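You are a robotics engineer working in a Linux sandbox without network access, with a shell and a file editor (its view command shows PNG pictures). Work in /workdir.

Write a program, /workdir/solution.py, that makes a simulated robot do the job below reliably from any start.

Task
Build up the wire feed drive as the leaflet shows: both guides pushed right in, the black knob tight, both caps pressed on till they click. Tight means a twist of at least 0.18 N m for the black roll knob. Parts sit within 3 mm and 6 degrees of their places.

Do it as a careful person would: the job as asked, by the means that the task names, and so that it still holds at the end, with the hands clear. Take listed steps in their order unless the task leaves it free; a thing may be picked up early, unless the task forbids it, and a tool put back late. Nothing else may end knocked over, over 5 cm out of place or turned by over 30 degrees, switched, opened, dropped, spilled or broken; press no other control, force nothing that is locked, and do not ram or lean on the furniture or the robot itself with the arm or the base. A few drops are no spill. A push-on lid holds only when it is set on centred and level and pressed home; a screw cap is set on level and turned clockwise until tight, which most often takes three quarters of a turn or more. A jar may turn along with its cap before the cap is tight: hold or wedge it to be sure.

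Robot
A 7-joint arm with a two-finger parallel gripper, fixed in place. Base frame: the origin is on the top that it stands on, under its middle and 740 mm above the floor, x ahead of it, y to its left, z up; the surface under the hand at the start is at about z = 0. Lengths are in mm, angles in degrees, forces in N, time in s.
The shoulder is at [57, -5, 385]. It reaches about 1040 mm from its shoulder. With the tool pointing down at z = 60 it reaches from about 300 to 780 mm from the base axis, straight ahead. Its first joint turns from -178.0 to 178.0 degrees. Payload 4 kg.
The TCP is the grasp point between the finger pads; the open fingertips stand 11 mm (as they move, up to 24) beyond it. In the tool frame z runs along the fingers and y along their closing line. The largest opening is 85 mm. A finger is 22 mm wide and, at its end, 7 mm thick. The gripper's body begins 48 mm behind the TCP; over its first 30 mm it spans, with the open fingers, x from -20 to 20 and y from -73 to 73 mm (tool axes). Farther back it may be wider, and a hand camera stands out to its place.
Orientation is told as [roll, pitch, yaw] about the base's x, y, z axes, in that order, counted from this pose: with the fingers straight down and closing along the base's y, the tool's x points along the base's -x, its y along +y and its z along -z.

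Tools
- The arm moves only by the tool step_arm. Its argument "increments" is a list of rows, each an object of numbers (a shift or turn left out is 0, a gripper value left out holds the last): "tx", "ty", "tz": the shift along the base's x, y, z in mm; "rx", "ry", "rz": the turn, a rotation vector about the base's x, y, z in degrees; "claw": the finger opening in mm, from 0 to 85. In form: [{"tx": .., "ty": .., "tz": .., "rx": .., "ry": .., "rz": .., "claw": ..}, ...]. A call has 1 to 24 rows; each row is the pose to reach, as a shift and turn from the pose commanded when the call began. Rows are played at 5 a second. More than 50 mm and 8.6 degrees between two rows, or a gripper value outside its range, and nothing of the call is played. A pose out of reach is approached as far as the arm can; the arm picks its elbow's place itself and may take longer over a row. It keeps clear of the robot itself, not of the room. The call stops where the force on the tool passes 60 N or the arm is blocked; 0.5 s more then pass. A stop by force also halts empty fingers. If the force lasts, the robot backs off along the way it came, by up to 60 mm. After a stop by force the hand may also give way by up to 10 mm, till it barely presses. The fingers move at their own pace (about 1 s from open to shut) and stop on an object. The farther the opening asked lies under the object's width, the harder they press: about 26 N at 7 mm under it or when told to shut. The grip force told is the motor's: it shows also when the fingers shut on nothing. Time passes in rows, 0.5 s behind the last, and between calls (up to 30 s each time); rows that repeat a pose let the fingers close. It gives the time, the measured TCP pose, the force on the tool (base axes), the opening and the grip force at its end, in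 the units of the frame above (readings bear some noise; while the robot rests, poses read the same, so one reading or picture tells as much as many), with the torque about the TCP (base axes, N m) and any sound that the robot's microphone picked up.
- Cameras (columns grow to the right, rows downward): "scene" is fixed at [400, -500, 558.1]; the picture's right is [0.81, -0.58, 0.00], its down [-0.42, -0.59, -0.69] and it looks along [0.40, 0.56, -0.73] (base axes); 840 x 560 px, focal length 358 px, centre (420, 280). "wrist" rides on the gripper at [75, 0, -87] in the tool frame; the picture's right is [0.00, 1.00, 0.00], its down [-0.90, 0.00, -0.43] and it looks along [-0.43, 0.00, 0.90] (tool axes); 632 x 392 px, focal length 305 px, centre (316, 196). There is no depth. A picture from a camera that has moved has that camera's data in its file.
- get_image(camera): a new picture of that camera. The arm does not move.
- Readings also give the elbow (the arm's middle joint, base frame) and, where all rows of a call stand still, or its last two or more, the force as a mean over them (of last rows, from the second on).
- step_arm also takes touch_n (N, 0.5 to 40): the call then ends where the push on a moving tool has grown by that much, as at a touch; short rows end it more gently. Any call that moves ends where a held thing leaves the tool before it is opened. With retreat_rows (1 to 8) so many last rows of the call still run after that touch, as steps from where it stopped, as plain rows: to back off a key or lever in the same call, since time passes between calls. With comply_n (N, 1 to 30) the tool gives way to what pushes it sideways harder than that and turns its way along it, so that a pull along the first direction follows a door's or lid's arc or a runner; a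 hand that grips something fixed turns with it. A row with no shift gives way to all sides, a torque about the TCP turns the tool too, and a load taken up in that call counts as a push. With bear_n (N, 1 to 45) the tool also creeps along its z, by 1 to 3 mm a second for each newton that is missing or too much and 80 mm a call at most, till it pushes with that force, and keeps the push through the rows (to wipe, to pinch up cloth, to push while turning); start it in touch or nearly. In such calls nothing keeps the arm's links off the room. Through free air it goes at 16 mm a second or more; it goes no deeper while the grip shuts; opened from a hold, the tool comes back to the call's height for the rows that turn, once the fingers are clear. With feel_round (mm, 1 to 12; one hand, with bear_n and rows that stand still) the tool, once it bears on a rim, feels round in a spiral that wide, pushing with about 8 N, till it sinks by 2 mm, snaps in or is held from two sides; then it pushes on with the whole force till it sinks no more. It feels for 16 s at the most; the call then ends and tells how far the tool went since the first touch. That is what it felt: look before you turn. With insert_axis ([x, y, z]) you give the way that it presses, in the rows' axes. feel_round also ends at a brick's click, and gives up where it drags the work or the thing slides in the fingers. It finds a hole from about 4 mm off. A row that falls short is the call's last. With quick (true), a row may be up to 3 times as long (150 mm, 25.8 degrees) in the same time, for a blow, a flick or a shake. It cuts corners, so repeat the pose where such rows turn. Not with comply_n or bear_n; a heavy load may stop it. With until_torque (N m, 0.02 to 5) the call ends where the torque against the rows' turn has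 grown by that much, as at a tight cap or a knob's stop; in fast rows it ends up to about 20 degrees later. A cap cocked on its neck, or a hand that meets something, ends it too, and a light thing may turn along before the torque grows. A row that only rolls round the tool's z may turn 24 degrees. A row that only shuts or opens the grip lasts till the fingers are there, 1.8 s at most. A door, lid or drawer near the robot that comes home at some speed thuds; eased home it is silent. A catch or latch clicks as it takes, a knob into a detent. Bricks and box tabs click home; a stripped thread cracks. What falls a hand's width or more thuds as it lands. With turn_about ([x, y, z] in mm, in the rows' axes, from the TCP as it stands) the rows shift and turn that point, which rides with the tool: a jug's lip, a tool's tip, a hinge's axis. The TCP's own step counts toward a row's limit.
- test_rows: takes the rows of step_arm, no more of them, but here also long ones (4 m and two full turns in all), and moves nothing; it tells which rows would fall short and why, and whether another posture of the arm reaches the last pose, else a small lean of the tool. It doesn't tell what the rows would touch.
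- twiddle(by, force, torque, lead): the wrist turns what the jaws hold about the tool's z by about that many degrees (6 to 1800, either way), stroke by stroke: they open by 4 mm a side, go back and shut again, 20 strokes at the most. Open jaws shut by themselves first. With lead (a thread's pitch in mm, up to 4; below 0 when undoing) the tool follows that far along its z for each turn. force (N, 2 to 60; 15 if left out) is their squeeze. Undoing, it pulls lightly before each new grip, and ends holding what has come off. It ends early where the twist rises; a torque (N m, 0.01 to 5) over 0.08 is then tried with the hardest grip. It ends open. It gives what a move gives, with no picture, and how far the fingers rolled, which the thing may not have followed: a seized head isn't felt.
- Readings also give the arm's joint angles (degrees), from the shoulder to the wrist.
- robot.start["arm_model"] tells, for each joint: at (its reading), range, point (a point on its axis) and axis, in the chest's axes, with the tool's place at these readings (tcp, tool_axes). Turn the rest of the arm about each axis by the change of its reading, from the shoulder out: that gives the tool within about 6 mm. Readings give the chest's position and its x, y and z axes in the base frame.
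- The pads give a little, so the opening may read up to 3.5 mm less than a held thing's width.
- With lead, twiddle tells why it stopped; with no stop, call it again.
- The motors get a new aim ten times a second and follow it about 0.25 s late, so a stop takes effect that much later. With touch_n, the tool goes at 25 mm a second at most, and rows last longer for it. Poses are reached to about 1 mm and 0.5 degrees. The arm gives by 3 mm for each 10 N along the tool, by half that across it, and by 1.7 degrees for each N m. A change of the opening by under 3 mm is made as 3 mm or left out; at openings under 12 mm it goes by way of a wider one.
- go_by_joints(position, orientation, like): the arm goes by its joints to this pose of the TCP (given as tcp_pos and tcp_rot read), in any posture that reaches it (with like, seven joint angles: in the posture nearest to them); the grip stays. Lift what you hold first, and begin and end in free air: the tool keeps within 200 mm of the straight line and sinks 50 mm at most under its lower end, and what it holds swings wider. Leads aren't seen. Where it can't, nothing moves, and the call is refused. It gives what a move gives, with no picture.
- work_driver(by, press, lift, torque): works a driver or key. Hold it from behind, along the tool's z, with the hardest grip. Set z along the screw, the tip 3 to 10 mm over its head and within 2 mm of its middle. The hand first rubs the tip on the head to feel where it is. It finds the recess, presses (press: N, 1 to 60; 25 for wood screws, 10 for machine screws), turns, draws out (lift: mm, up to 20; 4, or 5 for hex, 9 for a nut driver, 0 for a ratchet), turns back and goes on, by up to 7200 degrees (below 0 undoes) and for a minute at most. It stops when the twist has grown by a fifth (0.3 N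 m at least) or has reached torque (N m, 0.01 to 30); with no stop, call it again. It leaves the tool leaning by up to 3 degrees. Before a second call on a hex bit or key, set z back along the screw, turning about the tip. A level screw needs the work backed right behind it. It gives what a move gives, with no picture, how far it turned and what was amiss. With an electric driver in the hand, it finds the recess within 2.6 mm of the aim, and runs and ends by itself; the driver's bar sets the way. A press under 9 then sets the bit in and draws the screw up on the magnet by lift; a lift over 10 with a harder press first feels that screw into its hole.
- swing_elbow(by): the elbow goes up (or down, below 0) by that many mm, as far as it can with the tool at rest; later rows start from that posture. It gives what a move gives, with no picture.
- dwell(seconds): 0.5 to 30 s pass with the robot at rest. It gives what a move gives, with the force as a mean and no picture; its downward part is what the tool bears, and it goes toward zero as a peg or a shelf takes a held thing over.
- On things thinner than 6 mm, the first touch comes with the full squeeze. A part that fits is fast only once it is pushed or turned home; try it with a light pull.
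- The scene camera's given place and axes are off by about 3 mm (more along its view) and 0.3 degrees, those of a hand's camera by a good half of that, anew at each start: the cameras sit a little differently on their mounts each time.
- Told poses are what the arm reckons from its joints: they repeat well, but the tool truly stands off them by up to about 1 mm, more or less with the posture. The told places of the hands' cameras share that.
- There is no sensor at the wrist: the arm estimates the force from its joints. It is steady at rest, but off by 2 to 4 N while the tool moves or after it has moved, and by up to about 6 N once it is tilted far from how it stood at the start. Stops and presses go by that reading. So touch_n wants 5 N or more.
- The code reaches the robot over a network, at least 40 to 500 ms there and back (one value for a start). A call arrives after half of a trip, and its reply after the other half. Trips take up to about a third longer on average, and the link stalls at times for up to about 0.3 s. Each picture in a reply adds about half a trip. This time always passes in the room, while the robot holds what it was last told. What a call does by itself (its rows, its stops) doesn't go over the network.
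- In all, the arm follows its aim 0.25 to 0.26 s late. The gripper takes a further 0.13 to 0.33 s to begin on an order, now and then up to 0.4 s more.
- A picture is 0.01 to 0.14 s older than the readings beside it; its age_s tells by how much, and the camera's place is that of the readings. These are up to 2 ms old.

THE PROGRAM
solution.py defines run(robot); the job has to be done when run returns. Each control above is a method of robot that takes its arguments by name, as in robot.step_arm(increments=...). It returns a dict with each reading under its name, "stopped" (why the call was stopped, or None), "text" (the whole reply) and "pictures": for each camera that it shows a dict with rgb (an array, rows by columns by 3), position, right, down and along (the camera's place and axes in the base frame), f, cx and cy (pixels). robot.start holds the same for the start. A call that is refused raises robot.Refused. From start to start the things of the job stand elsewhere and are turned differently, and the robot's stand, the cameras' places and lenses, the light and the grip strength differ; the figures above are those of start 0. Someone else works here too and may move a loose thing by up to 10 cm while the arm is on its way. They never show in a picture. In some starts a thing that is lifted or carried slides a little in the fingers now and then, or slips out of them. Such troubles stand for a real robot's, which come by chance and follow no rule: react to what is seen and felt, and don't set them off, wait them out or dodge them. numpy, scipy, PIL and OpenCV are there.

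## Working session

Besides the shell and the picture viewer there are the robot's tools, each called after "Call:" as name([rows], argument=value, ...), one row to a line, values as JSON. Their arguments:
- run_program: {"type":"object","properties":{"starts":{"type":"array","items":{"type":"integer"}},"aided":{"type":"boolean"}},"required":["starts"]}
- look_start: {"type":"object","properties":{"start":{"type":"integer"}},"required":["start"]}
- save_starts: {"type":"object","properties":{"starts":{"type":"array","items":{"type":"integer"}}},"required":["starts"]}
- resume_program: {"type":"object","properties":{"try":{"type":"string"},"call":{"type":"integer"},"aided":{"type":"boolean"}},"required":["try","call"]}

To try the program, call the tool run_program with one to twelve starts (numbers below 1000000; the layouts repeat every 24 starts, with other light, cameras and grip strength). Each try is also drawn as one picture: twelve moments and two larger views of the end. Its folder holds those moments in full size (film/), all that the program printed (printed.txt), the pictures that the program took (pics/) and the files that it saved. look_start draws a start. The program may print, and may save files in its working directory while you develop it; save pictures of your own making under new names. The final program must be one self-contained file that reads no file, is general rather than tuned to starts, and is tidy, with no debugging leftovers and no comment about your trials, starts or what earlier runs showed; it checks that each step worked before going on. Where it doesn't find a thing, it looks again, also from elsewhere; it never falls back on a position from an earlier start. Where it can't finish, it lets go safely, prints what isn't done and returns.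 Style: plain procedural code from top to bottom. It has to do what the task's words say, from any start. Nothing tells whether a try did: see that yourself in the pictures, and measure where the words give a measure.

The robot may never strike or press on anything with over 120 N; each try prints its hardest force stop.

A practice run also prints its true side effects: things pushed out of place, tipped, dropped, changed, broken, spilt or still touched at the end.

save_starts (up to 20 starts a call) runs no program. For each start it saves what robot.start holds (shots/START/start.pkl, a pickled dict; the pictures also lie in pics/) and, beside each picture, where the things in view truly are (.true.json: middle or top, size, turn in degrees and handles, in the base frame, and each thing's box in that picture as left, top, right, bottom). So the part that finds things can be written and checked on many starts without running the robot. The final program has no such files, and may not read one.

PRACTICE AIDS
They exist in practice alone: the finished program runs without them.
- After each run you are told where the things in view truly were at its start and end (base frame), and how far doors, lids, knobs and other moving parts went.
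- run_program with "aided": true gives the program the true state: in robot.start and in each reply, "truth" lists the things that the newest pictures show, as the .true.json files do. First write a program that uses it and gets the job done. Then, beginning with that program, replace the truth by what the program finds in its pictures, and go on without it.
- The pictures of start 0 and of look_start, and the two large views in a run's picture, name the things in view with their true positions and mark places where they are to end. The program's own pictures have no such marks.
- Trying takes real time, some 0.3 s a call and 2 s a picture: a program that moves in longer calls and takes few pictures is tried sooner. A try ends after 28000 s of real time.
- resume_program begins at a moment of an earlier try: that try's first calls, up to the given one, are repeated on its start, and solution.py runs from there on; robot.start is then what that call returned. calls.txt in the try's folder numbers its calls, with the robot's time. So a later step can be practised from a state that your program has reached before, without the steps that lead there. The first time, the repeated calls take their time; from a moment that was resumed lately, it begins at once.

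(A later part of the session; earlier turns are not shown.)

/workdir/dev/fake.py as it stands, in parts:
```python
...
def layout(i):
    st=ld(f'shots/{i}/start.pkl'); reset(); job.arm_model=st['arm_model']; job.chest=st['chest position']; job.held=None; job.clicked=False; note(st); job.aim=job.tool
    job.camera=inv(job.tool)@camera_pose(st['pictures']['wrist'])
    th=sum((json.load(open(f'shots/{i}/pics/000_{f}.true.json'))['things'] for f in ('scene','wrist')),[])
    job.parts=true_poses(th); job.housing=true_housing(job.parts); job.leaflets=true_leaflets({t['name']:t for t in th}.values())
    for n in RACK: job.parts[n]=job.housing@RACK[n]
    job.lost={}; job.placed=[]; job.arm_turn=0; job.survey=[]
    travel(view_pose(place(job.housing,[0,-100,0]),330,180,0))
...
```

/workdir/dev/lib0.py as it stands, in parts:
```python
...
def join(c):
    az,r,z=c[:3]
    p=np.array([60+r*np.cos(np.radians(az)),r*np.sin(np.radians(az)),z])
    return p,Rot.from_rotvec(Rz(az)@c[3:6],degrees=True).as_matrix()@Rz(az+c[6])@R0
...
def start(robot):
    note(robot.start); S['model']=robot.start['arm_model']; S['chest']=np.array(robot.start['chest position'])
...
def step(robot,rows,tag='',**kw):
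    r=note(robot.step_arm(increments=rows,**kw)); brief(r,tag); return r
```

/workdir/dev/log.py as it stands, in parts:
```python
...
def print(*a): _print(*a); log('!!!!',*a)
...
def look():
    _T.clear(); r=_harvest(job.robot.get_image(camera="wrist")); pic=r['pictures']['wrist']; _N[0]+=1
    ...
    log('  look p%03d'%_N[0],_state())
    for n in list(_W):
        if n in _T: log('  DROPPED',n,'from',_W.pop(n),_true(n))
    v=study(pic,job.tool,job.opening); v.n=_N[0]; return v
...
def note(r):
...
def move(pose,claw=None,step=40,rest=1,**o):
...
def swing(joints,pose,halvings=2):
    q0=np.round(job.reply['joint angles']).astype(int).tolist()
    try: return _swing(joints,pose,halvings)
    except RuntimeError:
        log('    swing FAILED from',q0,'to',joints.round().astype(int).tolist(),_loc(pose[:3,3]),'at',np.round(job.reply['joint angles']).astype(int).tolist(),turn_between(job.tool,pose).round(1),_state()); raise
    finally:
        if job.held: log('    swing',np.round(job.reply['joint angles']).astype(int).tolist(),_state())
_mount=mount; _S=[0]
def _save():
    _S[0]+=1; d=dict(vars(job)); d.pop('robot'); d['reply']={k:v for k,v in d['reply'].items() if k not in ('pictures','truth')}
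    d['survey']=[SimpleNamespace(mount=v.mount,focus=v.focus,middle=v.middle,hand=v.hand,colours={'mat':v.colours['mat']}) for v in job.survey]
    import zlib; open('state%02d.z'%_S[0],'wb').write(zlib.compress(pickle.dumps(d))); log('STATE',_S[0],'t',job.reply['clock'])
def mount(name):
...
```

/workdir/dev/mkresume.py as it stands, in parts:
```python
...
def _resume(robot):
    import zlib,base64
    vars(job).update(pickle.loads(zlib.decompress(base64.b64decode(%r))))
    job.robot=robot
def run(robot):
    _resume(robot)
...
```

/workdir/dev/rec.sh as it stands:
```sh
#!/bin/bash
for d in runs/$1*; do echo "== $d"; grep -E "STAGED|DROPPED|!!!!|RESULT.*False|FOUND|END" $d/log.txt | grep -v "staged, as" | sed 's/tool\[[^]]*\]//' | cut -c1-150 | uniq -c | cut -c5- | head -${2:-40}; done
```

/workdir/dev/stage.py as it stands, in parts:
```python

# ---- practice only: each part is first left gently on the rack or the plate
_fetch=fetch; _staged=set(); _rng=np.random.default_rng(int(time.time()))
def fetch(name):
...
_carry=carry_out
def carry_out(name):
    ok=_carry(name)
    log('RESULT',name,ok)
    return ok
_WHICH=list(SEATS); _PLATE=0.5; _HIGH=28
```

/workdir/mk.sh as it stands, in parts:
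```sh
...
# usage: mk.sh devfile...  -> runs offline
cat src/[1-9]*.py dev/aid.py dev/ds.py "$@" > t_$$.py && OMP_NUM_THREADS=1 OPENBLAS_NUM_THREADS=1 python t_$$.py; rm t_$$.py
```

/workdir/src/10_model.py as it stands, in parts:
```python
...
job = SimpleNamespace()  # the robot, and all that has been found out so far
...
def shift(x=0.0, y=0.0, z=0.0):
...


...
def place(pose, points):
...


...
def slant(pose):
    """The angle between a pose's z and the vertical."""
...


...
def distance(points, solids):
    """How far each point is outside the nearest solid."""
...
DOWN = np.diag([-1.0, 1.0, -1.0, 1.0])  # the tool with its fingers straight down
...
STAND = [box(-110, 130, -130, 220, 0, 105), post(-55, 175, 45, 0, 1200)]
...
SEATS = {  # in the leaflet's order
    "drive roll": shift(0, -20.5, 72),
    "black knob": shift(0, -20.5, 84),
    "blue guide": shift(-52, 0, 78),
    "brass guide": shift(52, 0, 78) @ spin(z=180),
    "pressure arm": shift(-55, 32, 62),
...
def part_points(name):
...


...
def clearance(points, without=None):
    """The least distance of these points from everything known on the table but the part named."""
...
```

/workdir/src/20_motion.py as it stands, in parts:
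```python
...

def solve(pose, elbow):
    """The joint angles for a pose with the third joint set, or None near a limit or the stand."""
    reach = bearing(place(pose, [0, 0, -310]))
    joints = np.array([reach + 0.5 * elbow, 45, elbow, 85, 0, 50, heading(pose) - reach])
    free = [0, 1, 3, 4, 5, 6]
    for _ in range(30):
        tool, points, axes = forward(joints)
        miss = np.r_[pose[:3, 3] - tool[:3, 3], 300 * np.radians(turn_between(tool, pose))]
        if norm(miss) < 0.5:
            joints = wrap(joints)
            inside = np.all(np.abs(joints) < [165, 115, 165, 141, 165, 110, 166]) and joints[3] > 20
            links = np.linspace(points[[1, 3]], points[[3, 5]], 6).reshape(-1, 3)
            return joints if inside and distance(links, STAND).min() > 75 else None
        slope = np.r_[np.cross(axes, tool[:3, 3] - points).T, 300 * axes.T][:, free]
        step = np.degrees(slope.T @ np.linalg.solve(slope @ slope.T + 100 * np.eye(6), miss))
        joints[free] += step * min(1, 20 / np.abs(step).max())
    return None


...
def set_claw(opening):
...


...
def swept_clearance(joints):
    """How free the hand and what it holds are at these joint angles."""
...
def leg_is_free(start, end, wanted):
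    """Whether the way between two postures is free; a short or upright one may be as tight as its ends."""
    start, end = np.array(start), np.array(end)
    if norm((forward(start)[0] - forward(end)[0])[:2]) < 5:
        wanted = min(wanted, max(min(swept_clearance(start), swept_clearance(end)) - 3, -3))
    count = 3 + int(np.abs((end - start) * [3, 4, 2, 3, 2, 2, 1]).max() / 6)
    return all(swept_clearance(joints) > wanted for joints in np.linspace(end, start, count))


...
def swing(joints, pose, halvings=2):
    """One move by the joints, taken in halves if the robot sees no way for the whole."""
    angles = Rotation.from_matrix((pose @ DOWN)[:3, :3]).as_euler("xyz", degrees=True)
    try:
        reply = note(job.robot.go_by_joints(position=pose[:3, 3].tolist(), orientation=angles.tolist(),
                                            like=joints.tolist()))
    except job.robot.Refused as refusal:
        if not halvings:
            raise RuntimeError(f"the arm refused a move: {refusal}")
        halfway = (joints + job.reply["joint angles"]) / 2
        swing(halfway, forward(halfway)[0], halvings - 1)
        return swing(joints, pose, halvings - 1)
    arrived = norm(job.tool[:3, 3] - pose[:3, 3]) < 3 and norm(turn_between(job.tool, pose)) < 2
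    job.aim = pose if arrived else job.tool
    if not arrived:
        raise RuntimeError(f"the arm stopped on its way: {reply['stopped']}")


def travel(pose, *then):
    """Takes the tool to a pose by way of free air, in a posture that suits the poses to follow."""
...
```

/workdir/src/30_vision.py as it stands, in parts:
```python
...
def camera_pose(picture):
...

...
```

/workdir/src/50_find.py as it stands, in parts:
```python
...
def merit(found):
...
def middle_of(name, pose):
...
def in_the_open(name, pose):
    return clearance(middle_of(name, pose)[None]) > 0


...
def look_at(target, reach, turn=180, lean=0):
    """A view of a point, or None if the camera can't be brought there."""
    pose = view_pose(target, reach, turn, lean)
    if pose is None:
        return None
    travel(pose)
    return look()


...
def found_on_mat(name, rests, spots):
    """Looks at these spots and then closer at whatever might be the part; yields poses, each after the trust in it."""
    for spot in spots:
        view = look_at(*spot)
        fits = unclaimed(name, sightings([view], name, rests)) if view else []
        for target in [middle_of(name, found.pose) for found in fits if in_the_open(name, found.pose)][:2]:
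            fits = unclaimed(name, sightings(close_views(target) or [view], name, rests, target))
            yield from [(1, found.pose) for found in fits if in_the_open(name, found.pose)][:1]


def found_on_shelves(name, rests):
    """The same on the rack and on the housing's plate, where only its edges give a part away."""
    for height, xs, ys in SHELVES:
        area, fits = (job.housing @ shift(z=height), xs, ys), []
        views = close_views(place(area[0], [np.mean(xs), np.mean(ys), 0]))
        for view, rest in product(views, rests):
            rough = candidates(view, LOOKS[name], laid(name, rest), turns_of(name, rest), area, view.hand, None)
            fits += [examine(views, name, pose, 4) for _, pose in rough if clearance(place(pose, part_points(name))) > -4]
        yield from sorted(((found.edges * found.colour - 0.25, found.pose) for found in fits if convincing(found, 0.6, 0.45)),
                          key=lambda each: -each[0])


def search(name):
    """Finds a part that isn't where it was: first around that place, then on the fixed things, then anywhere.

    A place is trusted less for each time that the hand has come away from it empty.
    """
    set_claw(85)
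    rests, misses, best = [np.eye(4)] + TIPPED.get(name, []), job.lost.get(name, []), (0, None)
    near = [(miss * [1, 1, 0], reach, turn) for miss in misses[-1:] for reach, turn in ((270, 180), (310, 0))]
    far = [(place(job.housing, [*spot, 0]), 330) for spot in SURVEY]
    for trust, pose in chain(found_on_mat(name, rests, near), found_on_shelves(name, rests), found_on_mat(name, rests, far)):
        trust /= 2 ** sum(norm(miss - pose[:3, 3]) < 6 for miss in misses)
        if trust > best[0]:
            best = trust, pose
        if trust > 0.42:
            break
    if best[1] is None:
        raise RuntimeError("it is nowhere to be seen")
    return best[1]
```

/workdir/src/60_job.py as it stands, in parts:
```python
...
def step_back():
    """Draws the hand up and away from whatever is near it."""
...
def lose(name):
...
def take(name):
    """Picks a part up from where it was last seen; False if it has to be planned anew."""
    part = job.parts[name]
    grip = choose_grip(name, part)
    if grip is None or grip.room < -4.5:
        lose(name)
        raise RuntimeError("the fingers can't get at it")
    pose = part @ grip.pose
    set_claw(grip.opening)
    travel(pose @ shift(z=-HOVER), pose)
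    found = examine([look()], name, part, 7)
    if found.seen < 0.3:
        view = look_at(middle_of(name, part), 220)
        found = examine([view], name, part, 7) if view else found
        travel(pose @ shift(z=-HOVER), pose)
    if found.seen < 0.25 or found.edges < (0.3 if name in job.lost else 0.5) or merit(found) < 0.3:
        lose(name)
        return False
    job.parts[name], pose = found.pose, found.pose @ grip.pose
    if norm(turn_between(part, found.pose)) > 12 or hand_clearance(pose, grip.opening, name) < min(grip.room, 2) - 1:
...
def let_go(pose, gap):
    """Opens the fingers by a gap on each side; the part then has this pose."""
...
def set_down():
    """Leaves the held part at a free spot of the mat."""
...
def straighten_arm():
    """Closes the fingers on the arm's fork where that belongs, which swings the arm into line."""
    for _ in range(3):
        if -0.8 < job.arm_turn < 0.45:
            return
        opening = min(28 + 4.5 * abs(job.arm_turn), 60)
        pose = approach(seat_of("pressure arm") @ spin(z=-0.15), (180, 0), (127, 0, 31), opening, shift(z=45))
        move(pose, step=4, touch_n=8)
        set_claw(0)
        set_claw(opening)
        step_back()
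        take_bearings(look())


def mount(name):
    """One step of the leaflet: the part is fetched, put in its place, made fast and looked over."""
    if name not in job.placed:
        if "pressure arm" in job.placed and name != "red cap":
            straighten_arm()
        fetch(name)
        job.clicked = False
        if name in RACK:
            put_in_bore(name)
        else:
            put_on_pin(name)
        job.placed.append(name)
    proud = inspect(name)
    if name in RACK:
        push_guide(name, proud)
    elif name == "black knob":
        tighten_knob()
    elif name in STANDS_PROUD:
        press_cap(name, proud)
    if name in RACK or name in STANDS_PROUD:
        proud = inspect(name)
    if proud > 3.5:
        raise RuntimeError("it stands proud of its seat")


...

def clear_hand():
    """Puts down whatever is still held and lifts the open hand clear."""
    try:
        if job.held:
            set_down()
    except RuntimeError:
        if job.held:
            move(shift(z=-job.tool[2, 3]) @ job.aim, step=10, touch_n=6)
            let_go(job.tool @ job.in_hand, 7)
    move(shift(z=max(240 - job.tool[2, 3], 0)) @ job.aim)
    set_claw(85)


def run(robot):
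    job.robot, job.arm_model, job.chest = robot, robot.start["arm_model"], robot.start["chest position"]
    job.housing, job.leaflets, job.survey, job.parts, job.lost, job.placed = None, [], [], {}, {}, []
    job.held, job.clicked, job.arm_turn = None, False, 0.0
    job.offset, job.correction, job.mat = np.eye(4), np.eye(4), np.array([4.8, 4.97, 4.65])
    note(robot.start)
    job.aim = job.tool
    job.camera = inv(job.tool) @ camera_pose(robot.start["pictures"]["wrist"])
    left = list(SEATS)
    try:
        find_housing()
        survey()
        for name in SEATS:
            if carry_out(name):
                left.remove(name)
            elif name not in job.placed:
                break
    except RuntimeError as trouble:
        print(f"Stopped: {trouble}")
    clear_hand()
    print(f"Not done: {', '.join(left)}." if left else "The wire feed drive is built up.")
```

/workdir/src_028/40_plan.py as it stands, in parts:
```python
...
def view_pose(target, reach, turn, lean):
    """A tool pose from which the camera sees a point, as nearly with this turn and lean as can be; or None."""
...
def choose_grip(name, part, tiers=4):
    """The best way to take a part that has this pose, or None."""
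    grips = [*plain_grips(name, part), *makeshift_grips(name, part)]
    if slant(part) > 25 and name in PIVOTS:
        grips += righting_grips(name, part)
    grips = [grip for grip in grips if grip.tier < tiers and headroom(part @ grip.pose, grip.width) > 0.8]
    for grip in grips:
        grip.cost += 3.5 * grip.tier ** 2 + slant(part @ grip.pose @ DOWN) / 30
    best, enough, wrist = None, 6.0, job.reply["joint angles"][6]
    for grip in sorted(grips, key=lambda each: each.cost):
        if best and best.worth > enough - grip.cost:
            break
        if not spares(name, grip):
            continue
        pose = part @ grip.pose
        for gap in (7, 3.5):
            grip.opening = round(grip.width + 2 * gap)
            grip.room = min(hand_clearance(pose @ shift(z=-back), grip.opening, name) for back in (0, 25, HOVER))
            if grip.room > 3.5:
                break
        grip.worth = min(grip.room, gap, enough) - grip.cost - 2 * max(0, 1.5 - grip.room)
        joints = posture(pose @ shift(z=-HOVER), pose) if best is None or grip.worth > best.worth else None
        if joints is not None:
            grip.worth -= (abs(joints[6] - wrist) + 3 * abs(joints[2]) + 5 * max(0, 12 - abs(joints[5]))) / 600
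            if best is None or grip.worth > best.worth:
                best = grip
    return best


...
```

```bash
cd /workdir && dev/rec.sh 029 14; grep -B3 -A3 "refused" runs/029_start57/log.txt | head -24 | cut -c1-260
```

```text
== runs/029_start49
  1 STAGED drive roll [211.4, -39.7, 26.0] -53
  1   DROPPED drive roll from [211.4, -39.7, 26.0] TRUE [211.8, -35.0, 22.0]  yaw-154 tilt43
  1   FOUND drive roll [97.6, 100.1, 19.8] slant90 p016
  1 !!!! drive roll: the fingers can't get at it
  1   FOUND drive roll [101.3, 99.6, 19.8] slant90 p019
  4 !!!! drive roll: it is nowhere to be seen
  1   FOUND drive roll [-306.3, 129.4, 19.8] slant90 p126
  1 !!!! drive roll: the fingers can't get at it
  1 RESULT drive roll False
  1 !!!! Not done: drive roll, black knob, blue guide, brass guide, pressure arm, red cap, pressure roller, yellow cap, tensioner.
  1 END t1387 cpu484
== runs/029_start51
  1 !!!! drive roll: it slipped out of the fingers
  1   DROPPED drive roll from [-20.2, -224.1, 35.2] TRUE [-19.5, -223.5, 6.0]  yaw80 tilt0
  1   FOUND drive roll [-20.8, -224.1, 6.0] slant0 p022
  1 STAGED drive roll [211.4, -39.7, 26.0] -53
  1   DROPPED drive roll from [211.4, -39.7, 26.0] TRUE [213.6, -35.0, 22.0]  yaw-151 tilt43
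  1   FOUND drive roll [222.7, 134.8, 19.8] slant90 p033
  1 !!!! drive roll: the fingers can't get at it
  1   FOUND drive roll [222.8, 134.9, 19.8] slant90 p036
  1 !!!! drive roll: the fingers can't get at it
  1   FOUND drive roll [222.8, 134.8, 19.8] slant90 p068
  1 !!!! drive roll: the fingers can't get at it
  1   FOUND drive roll [213.2, 134.8, 19.8] slant90 p078
  1 !!!! drive roll: the fingers can't get at it
  1   FOUND drive roll [222.7, 134.8, 19.8] slant90 p110
== runs/029_start52
  1 STAGED drive roll [-51.6, -43.6, 62.0] -98
  1   DROPPED drive roll from [-51.6, -43.6, 62.0] TRUE [-51.5, -43.6, 68.0]  yaw82 tilt0
  1   FOUND drive roll [-51.7, -44.1, 68.0] slant0 p020
  1   FOUND black knob [-129.1, -126.4, 13.0] slant0 p027
  1 STAGED black knob [192.6, -57.6, 23.0] 63
  1   DROPPED black knob from [192.6, -57.6, 23.0] TRUE [187.6, -83.2, 14.5]  yaw-177 tilt90
  1   FOUND black knob [187.5, -85.0, 14.2] slant90 p031
  1 STAGED blue guide [201.2, -30.1, 30.5] -38
  1   DROPPED blue guide from [201.2, -30.1, 30.5] TRUE [225.5, -23.5, 11.6]  yaw74 tilt90
  1   FOUND blue guide [204.5, -17.2, 11.5] slant0 p042
  1   FOUND blue guide [204.6, -17.2, 11.5] slant0 p061
  1   FOUND blue guide [204.5, -17.1, 11.5] slant0 p080
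  1 STAGED brass guide [188.1, -32.6, 25.5] -152
  1   DROPPED brass guide from [188.1, -32.6, 25.5] TRUE [181.4, -34.3, 11.6]  yaw-63 tilt90
== runs/029_start57
  1 STAGED drive roll [224.7, -22.3, 15.0] -134
  1   DROPPED drive roll from [224.7, -22.3, 15.0] TRUE [224.9, -21.8, 10.0]  yaw135 tilt0
  1   FOUND drive roll [193.4, 127.3, 19.8] slant90 p014
  1   FOUND drive roll [225.2, -22.1, 10.0] slant0 p019
  1   FOUND black knob [3.5, -198.8, 13.6] slant0 p026
  1 STAGED black knob [214.0, 4.4, 24.0] 35
  1   DROPPED black knob from [214.0, 4.4, 24.0] TRUE [223.0, -22.5, 19.1]  yaw-4 tilt90
  6 !!!! black knob: the arm refused a move: it found no way there; nothing moved
  1 RESULT black knob False
  1 !!!! Not done: black knob, blue guide, brass guide, pressure arm, red cap, pressure roller, yellow cap, tensioner.
  1 END t550 cpu61
    swing FAILED from [74, 29, 19, 124, 33, 31, -45] to [88, 25, 25, 135, 50, 17, -113] [205.2, -50.1, 198.6] at [74, 29, 19, 124, 33, 31, -45] [ 28.3  -7.2 -35.4] t356.0 H[233.1, 8.7, 196.8] F[1.7, 0.2, 0.2] w85.3  
    swing FAILED from [60, 34, 14, 112, 17, 44, 23] to [88, 25, 25, 135, 50, 17, -113] [205.2, -50.1, 198.6] at [74, 29, 19, 124, 33, 31, -45] [ 28.3  -7.2 -35.4] t356.0 H[233.1, 8.7, 196.8] F[1.7, 0.2, 0.2] w85.3  
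    swing FAILED from [29, 43, 0, 89, -13, 70, 157] to [88, 25, 25, 135, 50, 17, -113] [205.2, -50.1, 198.6] at [74, 29, 19, 124, 33, 31, -45] [ 28.3  -7.2 -35.4] t356.0 H[233.1, 8.7, 196.8] F[1.7, 0.2, 0.2] w85.3  
!!!! black knob: the arm refused a move: it found no way there; nothing moved
STATE 5 t 356.0
MOUNT black knob t356 cpu51
SEARCH black knob t356 cpu51
--
    swing FAILED from [73, 29, 19, 124, 34, 31, -45] to [88, 25, 25, 135, 50, 17, -113] [205.2, -50.1, 198.7] at [73, 29, 19, 124, 34, 31, -45] [ 28.4  -7.1 -35.7] t394.2 H[232.5, 9.7, 196.9] F[0.6, 0.7, 2.1] w85.3  
    swing FAILED from [59, 34, 13, 112, 18, 44, 23] to [88, 25, 25, 135, 50, 17, -113] [205.2, -50.1, 198.7] at [73, 29, 19, 124, 34, 31, -45] [ 28.4  -7.1 -35.7] t394.2 H[232.5, 9.7, 196.9] F[0.6, 0.7, 2.1] w85.3  
    swing FAILED from [29, 44, -1, 89, -12, 71, 157] to [88, 25, 25, 135, 50, 17, -113] [205.2, -50.1, 198.7] at [73, 29, 19, 124, 34, 31, -45] [ 28.4  -7.1 -35.7] t394.2 H[232.5, 9.7, 196.9] F[0.6, 0.7, 2.1] w85.3  
!!!! black knob: the arm refused a move: it found no way there; nothing moved
STATE 6 t 394.2
MOUNT black knob t394 cpu53
SEARCH black knob t394 cpu53
--
    swing FAILED from [74, 29, 19, 124, 34, 30, -45] to [88, 25, 25, 135, 50, 17, -113] [205.2, -50.1, 198.4] at [74, 29, 19, 124, 34, 30, -45] [ 28.1  -7.  -35.2] t432.2 H[232.2, 9.2, 196.6] F[1.7, 1.9, 2.2] w85.3  
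    swing FAILED from [59, 34, 13, 113, 18, 43, 23] to [88, 25, 25, 135, 50, 17, -113] [205.2, -50.1, 198.4] at [74, 29, 19, 124, 34, 30, -45] [ 28.1  -7.  -35.2] t432.2 H[232.2, 9.2, 196.6] F[1.7, 1.9, 2.2] w85.3  
    swing FAILED from [29, 43, -1, 89, -12, 70, 157] to [88, 25, 25, 135, 50, 17, -113] [205.2, -50.1, 198.4] at [74, 29, 19, 124, 34, 30, -45] [ 28.1  -7.  -35.2] t432.2 H[232.2, 9.2, 196.6] F[1.7, 1.9, 2.2] w85.3  
!!!! black knob: the arm refused a move: it found no way there; nothing moved
STATE 7 t 432.2
MOUNT black knob t432 cpu55
SEARCH black knob t432 cpu55
--
```

```bash
cd /workdir && awk '/STAGED blue/{c=1} c' runs/029_start52/log.txt | grep -E "grip|examine|move|FOUND|shelf|SET_DOWN" | cut -c1-210 | awk '/shelf/{n++; if(n>2) next} /FOUND/{n=0} {print}' | head -42
```

```text
  shelf blue guide 0.54 [204.5, -17.2, 11.5] slant0 TRUE [225.5, -23.5, 11.6] tool[-34.8, -4.7, 93.1] yaw74 tilt90
  FOUND blue guide [204.5, -17.2, 11.5] slant0 p042
  grip tier=1 turn0 w15 tilt0 room-1.8 open22 at [219.6, -21.7, 11.5] slant0
  examine blue guide seen1.00 edges0.89 col0.92 ap1.00 moved [-0.4 -0.1] -0 TRUE [225.5, -23.5, 11.6] tool[-20.1, 0.1, 76.9] yaw74 tilt90
    move {'touch_n': 8} to [205.8, -17.7, 33.8] t732.3 H[206.4, -17.8, 41.1] F[-0.9, -0.4, 2.7] w21.6  stopped in row 9: TOUCH; the commanded pose now lies on the row's line
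  shelf blue guide 0.54 [204.6, -17.2, 11.5] slant0 TRUE [225.5, -23.5, 11.6] tool[-34.5, -5.2, 93.0] yaw74 tilt90
  shelf blue guide 0.54 [204.6, -17.2, 11.5] slant0 TRUE [225.5, -23.5, 11.6] tool[-34.5, -5.2, 93.0] yaw74 tilt90
  FOUND blue guide [204.6, -17.2, 11.5] slant0 p061
  grip tier=1 turn180 w15 tilt0 room-1.8 open22 at [219.7, -21.7, 11.5] slant0
  examine blue guide seen1.00 edges0.85 col0.92 ap1.00 moved [-0.4 -0.3] 0 TRUE [225.5, -23.5, 11.6] tool[20.4, 0.3, 77.1] yaw74 tilt90
    move {'touch_n': 8} to [205.8, -17.9, 33.8] t849.4 H[205.4, -17.7, 40.7] F[-1.1, 0.1, 2.6] w22.1  stopped in row 9: TOUCH; the commanded pose now lies on the row's line
  shelf blue guide 0.54 [204.5, -17.1, 11.5] slant0 TRUE [225.5, -23.5, 11.6] tool[-34.9, -4.9, 92.9] yaw74 tilt90
  shelf blue guide 0.54 [204.5, -17.1, 11.5] slant0 TRUE [225.5, -23.5, 11.6] tool[-34.9, -4.9, 92.9] yaw74 tilt90
  FOUND blue guide [204.5, -17.1, 11.5] slant0 p080
  grip tier=1 turn180 w10 tilt17 room-1.6 open17 at [219.6, -21.6, 11.5] slant0
  examine blue guide seen1.00 edges0.81 col0.90 ap1.00 moved [-0.1 -0.5] 1 TRUE [225.5, -23.5, 11.6] tool[-8.1, 0.2, 77.1] yaw74 tilt90
    move {'touch_n': 8} to [234.6, -19.6, 32.8] t978.1 H[234.6, -19.3, 34.2] F[-0.5, -0.4, 5.4] w17.2  
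SET_DOWN t981 cpu100
    move {'touch_n': 6} to [155.3, -117.2, 24.8] t986.4 H[155.0, -117.2, 29.2] F[-1.2, -0.3, 2.1] w9.6  stopped in row 13: TOUCH; the commanded pose now lies on the row's lin
  grip tier=0 turn180 w15 tilt0 room27.4 open29 at [140.0, -120.0, 7.1] slant0
  examine blue guide seen1.00 edges0.85 col0.96 ap1.00 moved [-1.  -0.1] 0 TRUE [145.2, -121.2, 6.6] tool[19.6, -0.4, 74.1] yaw74 tilt90
    move {'touch_n': 8} to [125.5, -116.0, 25.6] t998.5 H[125.5, -115.9, 26.0] F[-0.4, -0.5, 1.8] w29.5  
    move {'touch_n': 8} to [-108.1, 0.0, 96.9] t1010.6 H[-108.0, -0.4, 96.4] F[-1.2, -0.3, 2.0] w14.4  
    move {'touch_n': 7} to [-90.1, 0.2, 97.2] t1012.8 H[-96.4, 0.0, 97.2] F[0.7, 0.1, 0.6] w14.4  stopped in row 8: TOUCH; the commanded pose now lies on the row's line
    move {} to [-91.9, 0.0, 97.2] t1014.1 H[-96.2, -0.1, 97.7] F[0.0, 6.5, 0.5] w14.4  
    move {} to [-87.4, -0.2, 96.9] t1015.5 H[-95.2, 0.1, 98.0] F[2.0, 13.1, -2.6] w14.4  
    move {} to [-82.9, 0.3, 95.2] t1016.8 H[-92.7, 0.2, 97.2] F[1.7, 15.3, -1.1] w14.4  
    move {} to [-78.4, 0.6, 94.6] t1018.2 H[-88.9, 0.4, 96.9] F[0.7, 15.2, -0.3] w14.4  
    move {} to [-73.9, 0.4, 94.3] t1019.5 H[-83.9, 0.4, 96.9] F[0.2, 15.0, -0.6] w14.4  
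    move {} to [-69.4, 0.1, 94.0] t1020.9 H[-79.8, 0.4, 96.8] F[0.6, 15.1, -1.3] w14.4  
    move {} to [-64.9, -0.1, 93.5] t1022.2 H[-75.6, 0.0, 96.9] F[1.4, 15.5, 0.7] w14.4  
    move {} to [-60.4, 0.2, 93.6] t1023.6 H[-70.5, 0.7, 97.0] F[0.7, 15.1, 0.0] w14.4  
    move {} to [-55.9, -0.2, 93.5] t1025.0 H[-66.5, 0.4, 96.8] F[0.2, 15.1, 0.3] w14.4  
    move {} to [-51.4, -0.5, 93.6] t1026.3 H[-66.0, 0.3, 97.0] F[1.5, 22.0, -2.4] w14.4  
    move {'touch_n': 8} to [-94.2, 0.0, 97.2] t1035.4 H[-94.0, 0.1, 96.7] F[-0.7, 0.4, 1.8] w0.0  
    move {'touch_n': 6} to [-85.0, 0.0, 97.2] t1036.9 H[-86.8, 0.2, 97.6] F[0.4, 4.9, 0.2] w0.0  
    move {} to [-80.5, 0.0, 97.2] t1038.3 H[-86.5, 0.1, 97.9] F[1.5, 11.5, 0.4] w0.0  
    move {} to [-76.0, 0.5, 97.1] t1039.6 H[-86.4, 0.1, 98.1] F[1.2, 17.2, 0.6] w0.0  
    move {} to [-71.5, 0.9, 97.0] t1041.1 H[-86.5, 0.1, 98.6] F[1.4, 22.9, -0.8] w0.0  
    move {} to [-67.0, 1.4, 96.1] t1042.5 H[-86.6, -0.0, 98.8] F[1.9, 29.5, -2.5] w0.0  
  grip tier=0 turn180 w15 tilt0 room5.2 open29 at [209.7, -51.0, 17.8] slant0
  examine brass guide seen1.00 edges0.64 col0.89 ap1.00 moved [ 1.1 -1. ] 2 TRUE [203.4, -50.4, 17.6] tool[20.4, 1.2, 71.7] yaw-91 tilt90
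```

```bash
cd /workdir && python - <<'E'
def sub(p,*pairs):
    s=open(p).read()
    for a,b in pairs:
        assert a in s,(p,a)
        s=s.replace(a,b)
    open(p,'w').write(s)
sub('src/20_motion.py',
('''def solve(pose, elbow):''','''def barred(joints):
    """Whether these joint angles are near ones that the robot has refused."""
    return any(np.abs(joints - refused).max() < span for refused, span in job.refusals)


def solve(pose, elbow):'''),
("return joints if inside and distance(links, STAND).min() > 75 else None","return joints if inside and distance(links, STAND).min() > 75 and not barred(joints) else None"),
("    return all(swept_clearance(joints) > wanted for joints in np.linspace(end, start, count))",
 "    return all(swept_clearance(joints) > wanted and not barred(joints) for joints in np.linspace(end, start, count))"),
('''        if not halvings:
''','''        if not halvings:
            job.refusals.append((joints, min(np.abs(joints - job.reply["joint angles"]).max() / 2, 25)))
'''))
sub('src/40_plan.py',
('''        grip.cost += 3.5 * grip.tier ** 2 + slant(part @ grip.pose @ DOWN) / 30
''','''        grip.cost += 3.5 * grip.tier ** 2 + slant(part @ grip.pose @ DOWN) / 30
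        grip.cost += 4 * sum(norm((part @ grip.pose - failed)[:3, 3]) < 4 for failed in job.failed_grips)
'''))
sub('src/50_find.py',
('''    return clearance(middle_of(name, pose)[None]) > 0
''','''    return clearance(place(pose, part_points(name))) > -4
'''),
('''    pose = view_pose(target, reach, turn, lean)
    if pose is None:
        return None
    travel(pose)
    return look()
''','''    for _ in range(3):
        pose = view_pose(target, reach, turn, lean)
        if pose is None:
            break
        try:
            travel(pose)
            return look()
        except RuntimeError as trouble:
            print(f"On the way to a view: {trouble}")
    return None
'''),
("[(1, found.pose) for found in fits","[(merit(found), found.pose) for found in fits"),
("for _, pose in rough if clearance(place(pose, part_points(name))) > -4]","for _, pose in rough if in_the_open(name, pose)]"),
("found.edges * found.colour - 0.25, found.pose","found.edges * found.colour - 0.2, found.pose"),
("trust /= 2 ** sum(","trust *= 0.75 ** sum("),
("if trust > 0.42:","if trust > 0.48:"))
s=open('src/60_job.py').read()
old=s[s.index("def carry_out("):]
new='''def clear_hand():
    """Puts down whatever is still held and lifts the open hand clear."""
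    try:
        if job.held:
            set_down()
    except RuntimeError:
        if job.held:
            move(shift(z=-job.tool[2, 3]) @ job.aim, step=10, touch_n=6)
            let_go(job.tool @ job.in_hand, 7)
    move(shift(z=max(240 - job.tool[2, 3], 0)) @ job.aim)
    set_claw(85)


def carry_out(title, step, *arguments):
    """Does one step of the job, beginning it anew after a mishap; tells whether it is done."""
    patience = 6
    while patience > 0:
        try:
            step(*arguments)
            return True
        except (RuntimeError, job.robot.Refused) as trouble:
            print(f"{title}: {trouble}")
            patience -= 0.4 if "slipped" in str(trouble) else 1
    return False


def run(robot):
    job.robot, job.arm_model, job.chest = robot, robot.start["arm_model"], robot.start["chest position"]
    job.housing, job.leaflets, job.survey, job.parts, job.placed = None, [], [], {}, []
    job.lost, job.failed_grips, job.refusals = {}, [], []
    job.held, job.clicked, job.arm_turn = None, False, 0.0
    job.offset, job.correction, job.mat = np.eye(4), np.eye(4), np.array([4.8, 4.97, 4.65])
    note(robot.start)
    job.aim = job.tool
    job.camera = inv(job.tool) @ camera_pose(robot.start["pictures"]["wrist"])
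    left = list(SEATS)
    if carry_out("housing", find_housing) and carry_out("survey", survey):
        for name in SEATS:
            if carry_out(name, mount, name):
                left.remove(name)
            elif name not in job.placed:
                break
    carry_out("hand", clear_hand)
    print(f"Not done: {', '.join(left)}." if left else "The wire feed drive is built up.")
'''
sub('src/60_job.py',(old,new),
('''    if name not in job.placed:
        if "pressure arm"''','''    if job.held:
        step_back()
        set_down()
        lose(name)
    if name not in job.placed:
        if "pressure arm"'''),
('''        set_claw(grip.opening)
        step_back()
        lose(name)
''','''        job.failed_grips.append(pose)
        set_claw(grip.opening)
        step_back()
        lose(name)
'''))
sub('dev/stage.py',("def carry_out(name):\n    ok=_carry(name)","def carry_out(name,*a):\n    ok=_carry(name,*a)"),("int(time.time())","int(abs(hash(os.getcwd()))%100000+time.time()%1000)"),("_HIGH=28","_HIGH=12"))
sub('dev/mkresume.py',("carry_out(name)","carry_out(name,mount,name)"),("    job.robot=robot\n","    job.robot=robot; vars(job).setdefault('failed_grips',[]); vars(job).setdefault('refusals',[])\n"))
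sub('dev/fake.py',("job.lost={};","job.lost={}; job.failed_grips=[]; job.refusals=[];"))
sub('dev/ds.py',("job.lost={};","job.lost={}; job.failed_grips=[]; job.refusals=[];"))
E
./build.sh dev/log.py dev/stage.py; K=0 ./mk.sh dev/fake.py dev/t18.py | tail -30 | cut -c1-200
```

```text
1581 solution.py
0 10s pressure arm[(1, 15, np.float64(114.2)), (0, 0, np.float64(67.5))]
2 6s tensioner[(1, 10, np.float64(88.7)), (0, 0, np.float64(64.0))]
4 8s tensioner[(1, 10, np.float64(108.6)), (0, 0, np.float64(6.9))]
6 10s pressure arm[(1, 22, np.float64(123.1)), (0, 0, np.float64(70.4))]
8 28s red cap[(1, 22, np.float64(9.5)), (0, 0, np.float64(6.0))]
10 24s drive roll[(1, 10, np.float64(6.0)), (0, 0, np.float64(29.7))] tensioner[(1, 38, np.float64(59.8)), (0, 0, np.float64(21.8))]
12 16s yellow cap[(1, 10, np.float64(25.6)), (0, 0, np.float64(9.3))]
14 72s drive roll[(1, 10, np.float64(9.0)), (0, 0, np.float64(20.4))] red cap[(1, 10, np.float64(40.6)), (0, 0, np.float64(6.5))]
16 10s tensioner[(1, 10, np.float64(44.6)), (0, 0, np.float64(17.9))]
18 8s yellow cap[(1, 10, np.float64(13.4)), (0, 0, np.float64(23.0))]
20 12s brass guide[(1, 15, np.float64(7.0)), (0, 0, np.float64(11.6))] pressure roller[(1, 10, np.float64(8.5)), (0, 0, np.float64(11.1))]
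22 13s red cap[(1, 10, np.float64(8.9)), (0, 0, np.float64(16.4))]
```

Call:
run_program(starts=[49,51,52,57], aided=true)

```text
start 49: the program ran to its end; ended at 14675 s after 4326 calls; force stops 0; side effects: none; picture: runs/030_start49/film.png
truly, at the start (base frame, mm): square-bored drive roll middle [817.0, -197.0, 6.0], turned 43.0 degrees; pressure arm middle [611.0, -54.0, 20.0], turned -174.0 degrees; pressure roller middle [371.0, -156.0, 6.0], turned 84.0 degrees; blue inlet guide middle [313.0, -305.0, 18.0], turned 90.0 degrees; brass outlet guide middle [317.0, -245.0, 18.0], turned -90.0 degrees; orange-knobbed tensioner middle [797.0, -311.0, 10.0], turned -121.0 degrees; black roll knob middle [687.0, -257.0, 12.0], turned -48.0 degrees; red pivot cap middle [299.0, -167.0, 8.0], turned -169.0 degrees; yellow axle cap middle [442.0, -111.0, 8.0], turned 24.0 degrees
truly, at the end (base frame, mm): square-bored drive roll middle [520.0, -274.0, 78.0], turned -180.0 degrees; pressure arm middle [611.0, -54.0, 20.0], turned -174.0 degrees; pressure roller middle [371.0, -156.0, 6.0], turned 84.0 degrees; blue inlet guide middle [313.0, -305.0, 18.0], turned 90.0 degrees; brass outlet guide middle [317.0, -245.0, 18.0], turned -90.0 degrees; orange-knobbed tensioner middle [797.0, -311.0, 10.0], turned -121.0 degrees; black roll knob middle [461.0, -32.0, 15.0], turned 160.0 degrees; red pivot cap middle [299.0, -167.0, 8.0], turned -169.0 degrees; yellow axle cap middle [442.0, -111.0, 8.0], turned 24.0 degrees
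truly, parts that move: light switch rocker turns from -7 (shut) to 7 (open) degrees: 7 at the start, 7 to 7 on the way, 7 at the end; door lever turns from 0 (shut) to 40 (open) degrees: -0 at the start, -0 to -0 on the way, -0 at the end
drive roll: staged, as if slipped
black knob: staged, as if slipped
black knob: no grip on it suits its seat
black knob: no grip on it suits its seat
black knob: no grip on it suits its seat
black knob: no grip on it suits its seat
black knob: no grip on it suits its seat
black knob: no grip on it suits its seat
Not done: black knob, blue guide, brass guide, pressure arm, red cap, pressure roller, yellow cap, tensioner.

start 51: the program ran to its end; ended at 16570 s after 2596 calls; force stops 0; side effects: none; picture: runs/030_start51/film.png
truly, at the start (base frame, mm): square-bored drive roll middle [661.0, 426.0, 6.0], turned -55.0 degrees; pressure arm middle [763.0, 343.0, 20.0], turned 80.0 degrees; pressure roller middle [606.0, 322.0, 6.0], turned 98.0 degrees; blue inlet guide middle [437.0, 6.0, 18.0], turned 135.0 degrees; brass outlet guide middle [397.0, 51.0, 18.0], turned -45.0 degrees; orange-knobbed tensioner middle [534.0, 393.0, 10.0], turned 148.0 degrees; black roll knob middle [472.0, 215.0, 12.0], turned -101.0 degrees; red pivot cap middle [405.0, 230.0, 8.0], turned -114.0 degrees; yellow axle cap middle [372.0, 193.0, 8.0], turned 156.0 degrees; feed drive leaflet middle [712.0, -23.0, 133.0], turned -135.0 degrees; torch leaflet middle [335.0, -363.0, 133.0], turned -135.0 degrees; light switch rocker middle [874.0, -25.0, 453.0], turned to 7.0 degrees (shut -7.0, open 7.0); red tray middle [269.0, -85.0, 12.0], turned -135.0 degrees
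truly, at the end (base frame, mm): square-bored drive roll middle [562.0, 174.0, 78.0], turned 45.0 degrees; pressure arm middle [441.0, 78.0, 26.0], turned 113.0 degrees; pressure roller middle [606.0, 322.0, 6.0], turned 98.0 degrees; blue inlet guide middle [609.0, 192.0, 78.0], turned -45.0 degrees; brass outlet guide middle [544.0, 126.0, 78.0], turned 135.0 degrees; orange-knobbed tensioner middle [534.0, 393.0, 10.0], turned 148.0 degrees; black roll knob middle [562.0, 173.0, 96.0], turned -62.0 degrees; red pivot cap middle [405.0, 230.0, 8.0], turned -114.0 degrees; yellow axle cap middle [372.0, 193.0, 8.0], turned 156.0 degrees; feed drive leaflet middle [712.0, -23.0, 133.0], turned -135.0 degrees; red tray middle [269.0, -85.0, 12.0], turned -135.0 degrees; torch leaflet middle [335.0, -363.0, 133.0], turned -135.0 degrees
truly, parts that move: light switch rocker turns from -7 (shut) to 7 (open) degrees: 7 at the start, 7 to 7 on the way, 7 at the end; door lever turns from 0 (shut) to 40 (open) degrees: -0 at the start, -0 to -0 on the way, -0 at the end
drive roll: staged, as if slipped
black knob: staged, as if slipped
blue guide: staged, as if slipped
brass guide: it slipped out of the fingers
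brass guide: it slipped out of the fingers
brass guide: staged, as if slipped
pressure arm: staged, as if slipped
pressure arm: no grip on it suits its seat
pressure arm: no grip on it suits its seat
pressure arm: no grip on it suits its seat
pressure arm: no grip on it suits its seat
pressure arm: no grip on it suits its seat
pressure arm: no grip on it suits its seat
Not done: pressure arm, red cap, pressure roller, yellow cap, tensioner.

start 52: the program ran to its end; ended at 2156 s after 623 calls; force stops 0; side effects: none; picture: runs/030_start52/film.png
truly, at the start (base frame, mm): square-bored drive roll middle [376.0, 514.0, 6.0], turned 107.0 degrees; pressure arm middle [183.0, 566.0, 20.0], turned 18.0 degrees; pressure roller middle [271.0, 486.0, 6.0], turned -33.0 degrees; blue inlet guide middle [355.0, 163.0, 18.0], turned -180.0 degrees; brass outlet guide middle [295.0, 167.0, 18.0], turned 0.0 degrees; orange-knobbed tensioner middle [385.0, 638.0, 10.0], turned 178.0 degrees; black roll knob middle [217.0, 401.0, 12.0], turned 121.0 degrees; red pivot cap middle [185.0, 307.0, 8.0], turned 128.0 degrees; yellow axle cap middle [247.0, 353.0, 8.0], turned 3.0 degrees; light switch rocker middle [685.0, 450.0, 453.0], turned to 7.0 degrees (shut -7.0, open 7.0); feed drive leaflet middle [530.0, 405.0, 133.0], turned -89.0 degrees
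truly, at the end (base frame, mm): square-bored drive roll middle [324.0, 370.0, 78.0], turned -180.0 degrees; pressure arm middle [183.0, 566.0, 20.0], turned 18.0 degrees; pressure roller middle [271.0, 486.0, 6.0], turned -33.0 degrees; blue inlet guide middle [400.0, 329.0, 8.0], turned 41.0 degrees; brass outlet guide middle [295.0, 167.0, 18.0], turned 0.0 degrees; orange-knobbed tensioner middle [385.0, 638.0, 10.0], turned 178.0 degrees; black roll knob middle [324.0, 370.0, 96.0], turned -45.0 degrees; red pivot cap middle [185.0, 307.0, 8.0], turned 128.0 degrees; yellow axle cap middle [247.0, 353.0, 8.0], turned 3.0 degrees; feed drive leaflet middle [530.0, 405.0, 133.0], turned -89.0 degrees; light switch rocker middle [685.0, 450.0, 453.0], turned to 7.0 degrees (shut -7.0, open 7.0); red tray middle [300.0, -20.0, 12.0], turned -90.0 degrees
truly, parts that move: light switch rocker turns from -7 (shut) to 7 (open) degrees: 7 at the start, 7 to 7 on the way, 7 at the end
drive roll: staged, as if slipped
black knob: staged, as if slipped
blue guide: staged, as if slipped
blue guide: the fingers can't get at it
blue guide: the fingers can't get at it
blue guide: it is nowhere to be seen
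blue guide: the fingers can't get at it
blue guide: the fingers can't get at it
blue guide: it is nowhere to be seen
Not done: blue guide, brass guide, pressure arm, red cap, pressure roller, yellow cap, tensioner.

start 57: the program ran to its end; ended at 423 s after 129 calls; force stops 0; side effects: none; picture: runs/030_start57/film.png
truly, at the start (base frame, mm): square-bored drive roll middle [209.0, 338.0, 6.0], turned 164.0 degrees; pressure arm middle [275.0, 589.0, 20.0], turned -89.0 degrees; pressure roller middle [407.0, 321.0, 6.0], turned -60.0 degrees; blue inlet guide middle [355.0, 263.0, 18.0], turned -180.0 degrees; brass outlet guide middle [295.0, 267.0, 18.0], turned 0.0 degrees; orange-knobbed tensioner middle [390.0, 724.0, 10.0], turned 130.0 degrees; black roll knob middle [146.0, 466.0, 12.0], turned -55.0 degrees; red pivot cap middle [253.0, 461.0, 8.0], turned -49.0 degrees; yellow axle cap middle [248.0, 396.0, 8.0], turned 144.0 degrees; feed drive leaflet middle [566.0, 465.0, 133.0], turned -91.0 degrees; red tray middle [300.0, 80.0, 12.0], turned -90.0 degrees; cream swirl ring middle [205.0, 40.0, 8.0], turned -90.0 degrees
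truly, at the end (base frame, mm): square-bored drive roll middle [324.0, 470.0, 78.0], turned 90.0 degrees; pressure arm middle [275.0, 589.0, 20.0], turned -89.0 degrees; pressure roller middle [407.0, 321.0, 6.0], turned -60.0 degrees; blue inlet guide middle [355.0, 263.0, 18.0], turned -180.0 degrees; brass outlet guide middle [295.0, 267.0, 18.0], turned 0.0 degrees; orange-knobbed tensioner middle [390.0, 724.0, 10.0], turned 130.0 degrees; black roll knob middle [384.0, 399.0, 74.0], turned -94.0 degrees; red pivot cap middle [253.0, 461.0, 8.0], turned -49.0 degrees; yellow axle cap middle [248.0, 396.0, 8.0], turned 144.0 degrees; feed drive leaflet middle [566.0, 465.0, 133.0], turned -91.0 degrees; red tray middle [300.0, 80.0, 12.0], turned -90.0 degrees; cream swirl ring middle [205.0, 40.0, 8.0], turned -90.0 degrees; light switch rocker middle [686.0, 550.0, 453.0], turned to 7.0 degrees (shut -7.0, open 7.0)
truly, parts that move: light switch rocker turns from -7 (shut) to 7 (open) degrees: 7 at the start, 7 to 7 on the way, 7 at the end
drive roll: staged, as if slipped
On the way to a view: the arm refused a move: it found no way there; nothing moved
black knob: staged, as if slipped
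On the way to a view: no free way for the arm
On the way to a view: no free way for the arm
On the way to a view: no free way for the arm
On the way to a view: no free way for the arm
On the way to a view: no free way for the arm
On the way to a view: no free way for the arm
On the way to a view: no free way for the arm
On the way to a view: no free way for the arm
On the way to a view: no free way for the arm
On the way to a view: no free way for the arm
On the way to a view: no free way for the arm
On the way to a view: no free way for the arm
On the way to a view: no free way for the arm
On the way to a view: no free way for the arm
On the way to a view: no free way for the arm
On the way to a view: no free way for the arm
On the way to a view: no free way for the arm
On the way to a view: no free way for the arm
On the way to a view: no free way for the arm
On the way to a view: no free way for the arm
On the way to a view: no free way for the arm
On the way to a view: no free way for the arm
On the way to a view: no free way for the arm
On the way to a view: no free way for the arm
On the way to a view: no free way for the arm
On the way to a view: no free way for the arm
On the way to a view: no free way for the arm
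On the way to a view: no free way for the arm
On the way to a view: no free way for the arm
On the way to a view: no free way for the arm
black knob: no free way for the arm
black knob: no free way for the arm
black knob: no free way for the arm
black knob: no free way for the arm
black knob: no free way for the arm
black knob: no free way for the arm
Not done: black knob, blue guide, brass guide, pressure arm, red cap, pressure roller, yellow cap, tensioner.
```

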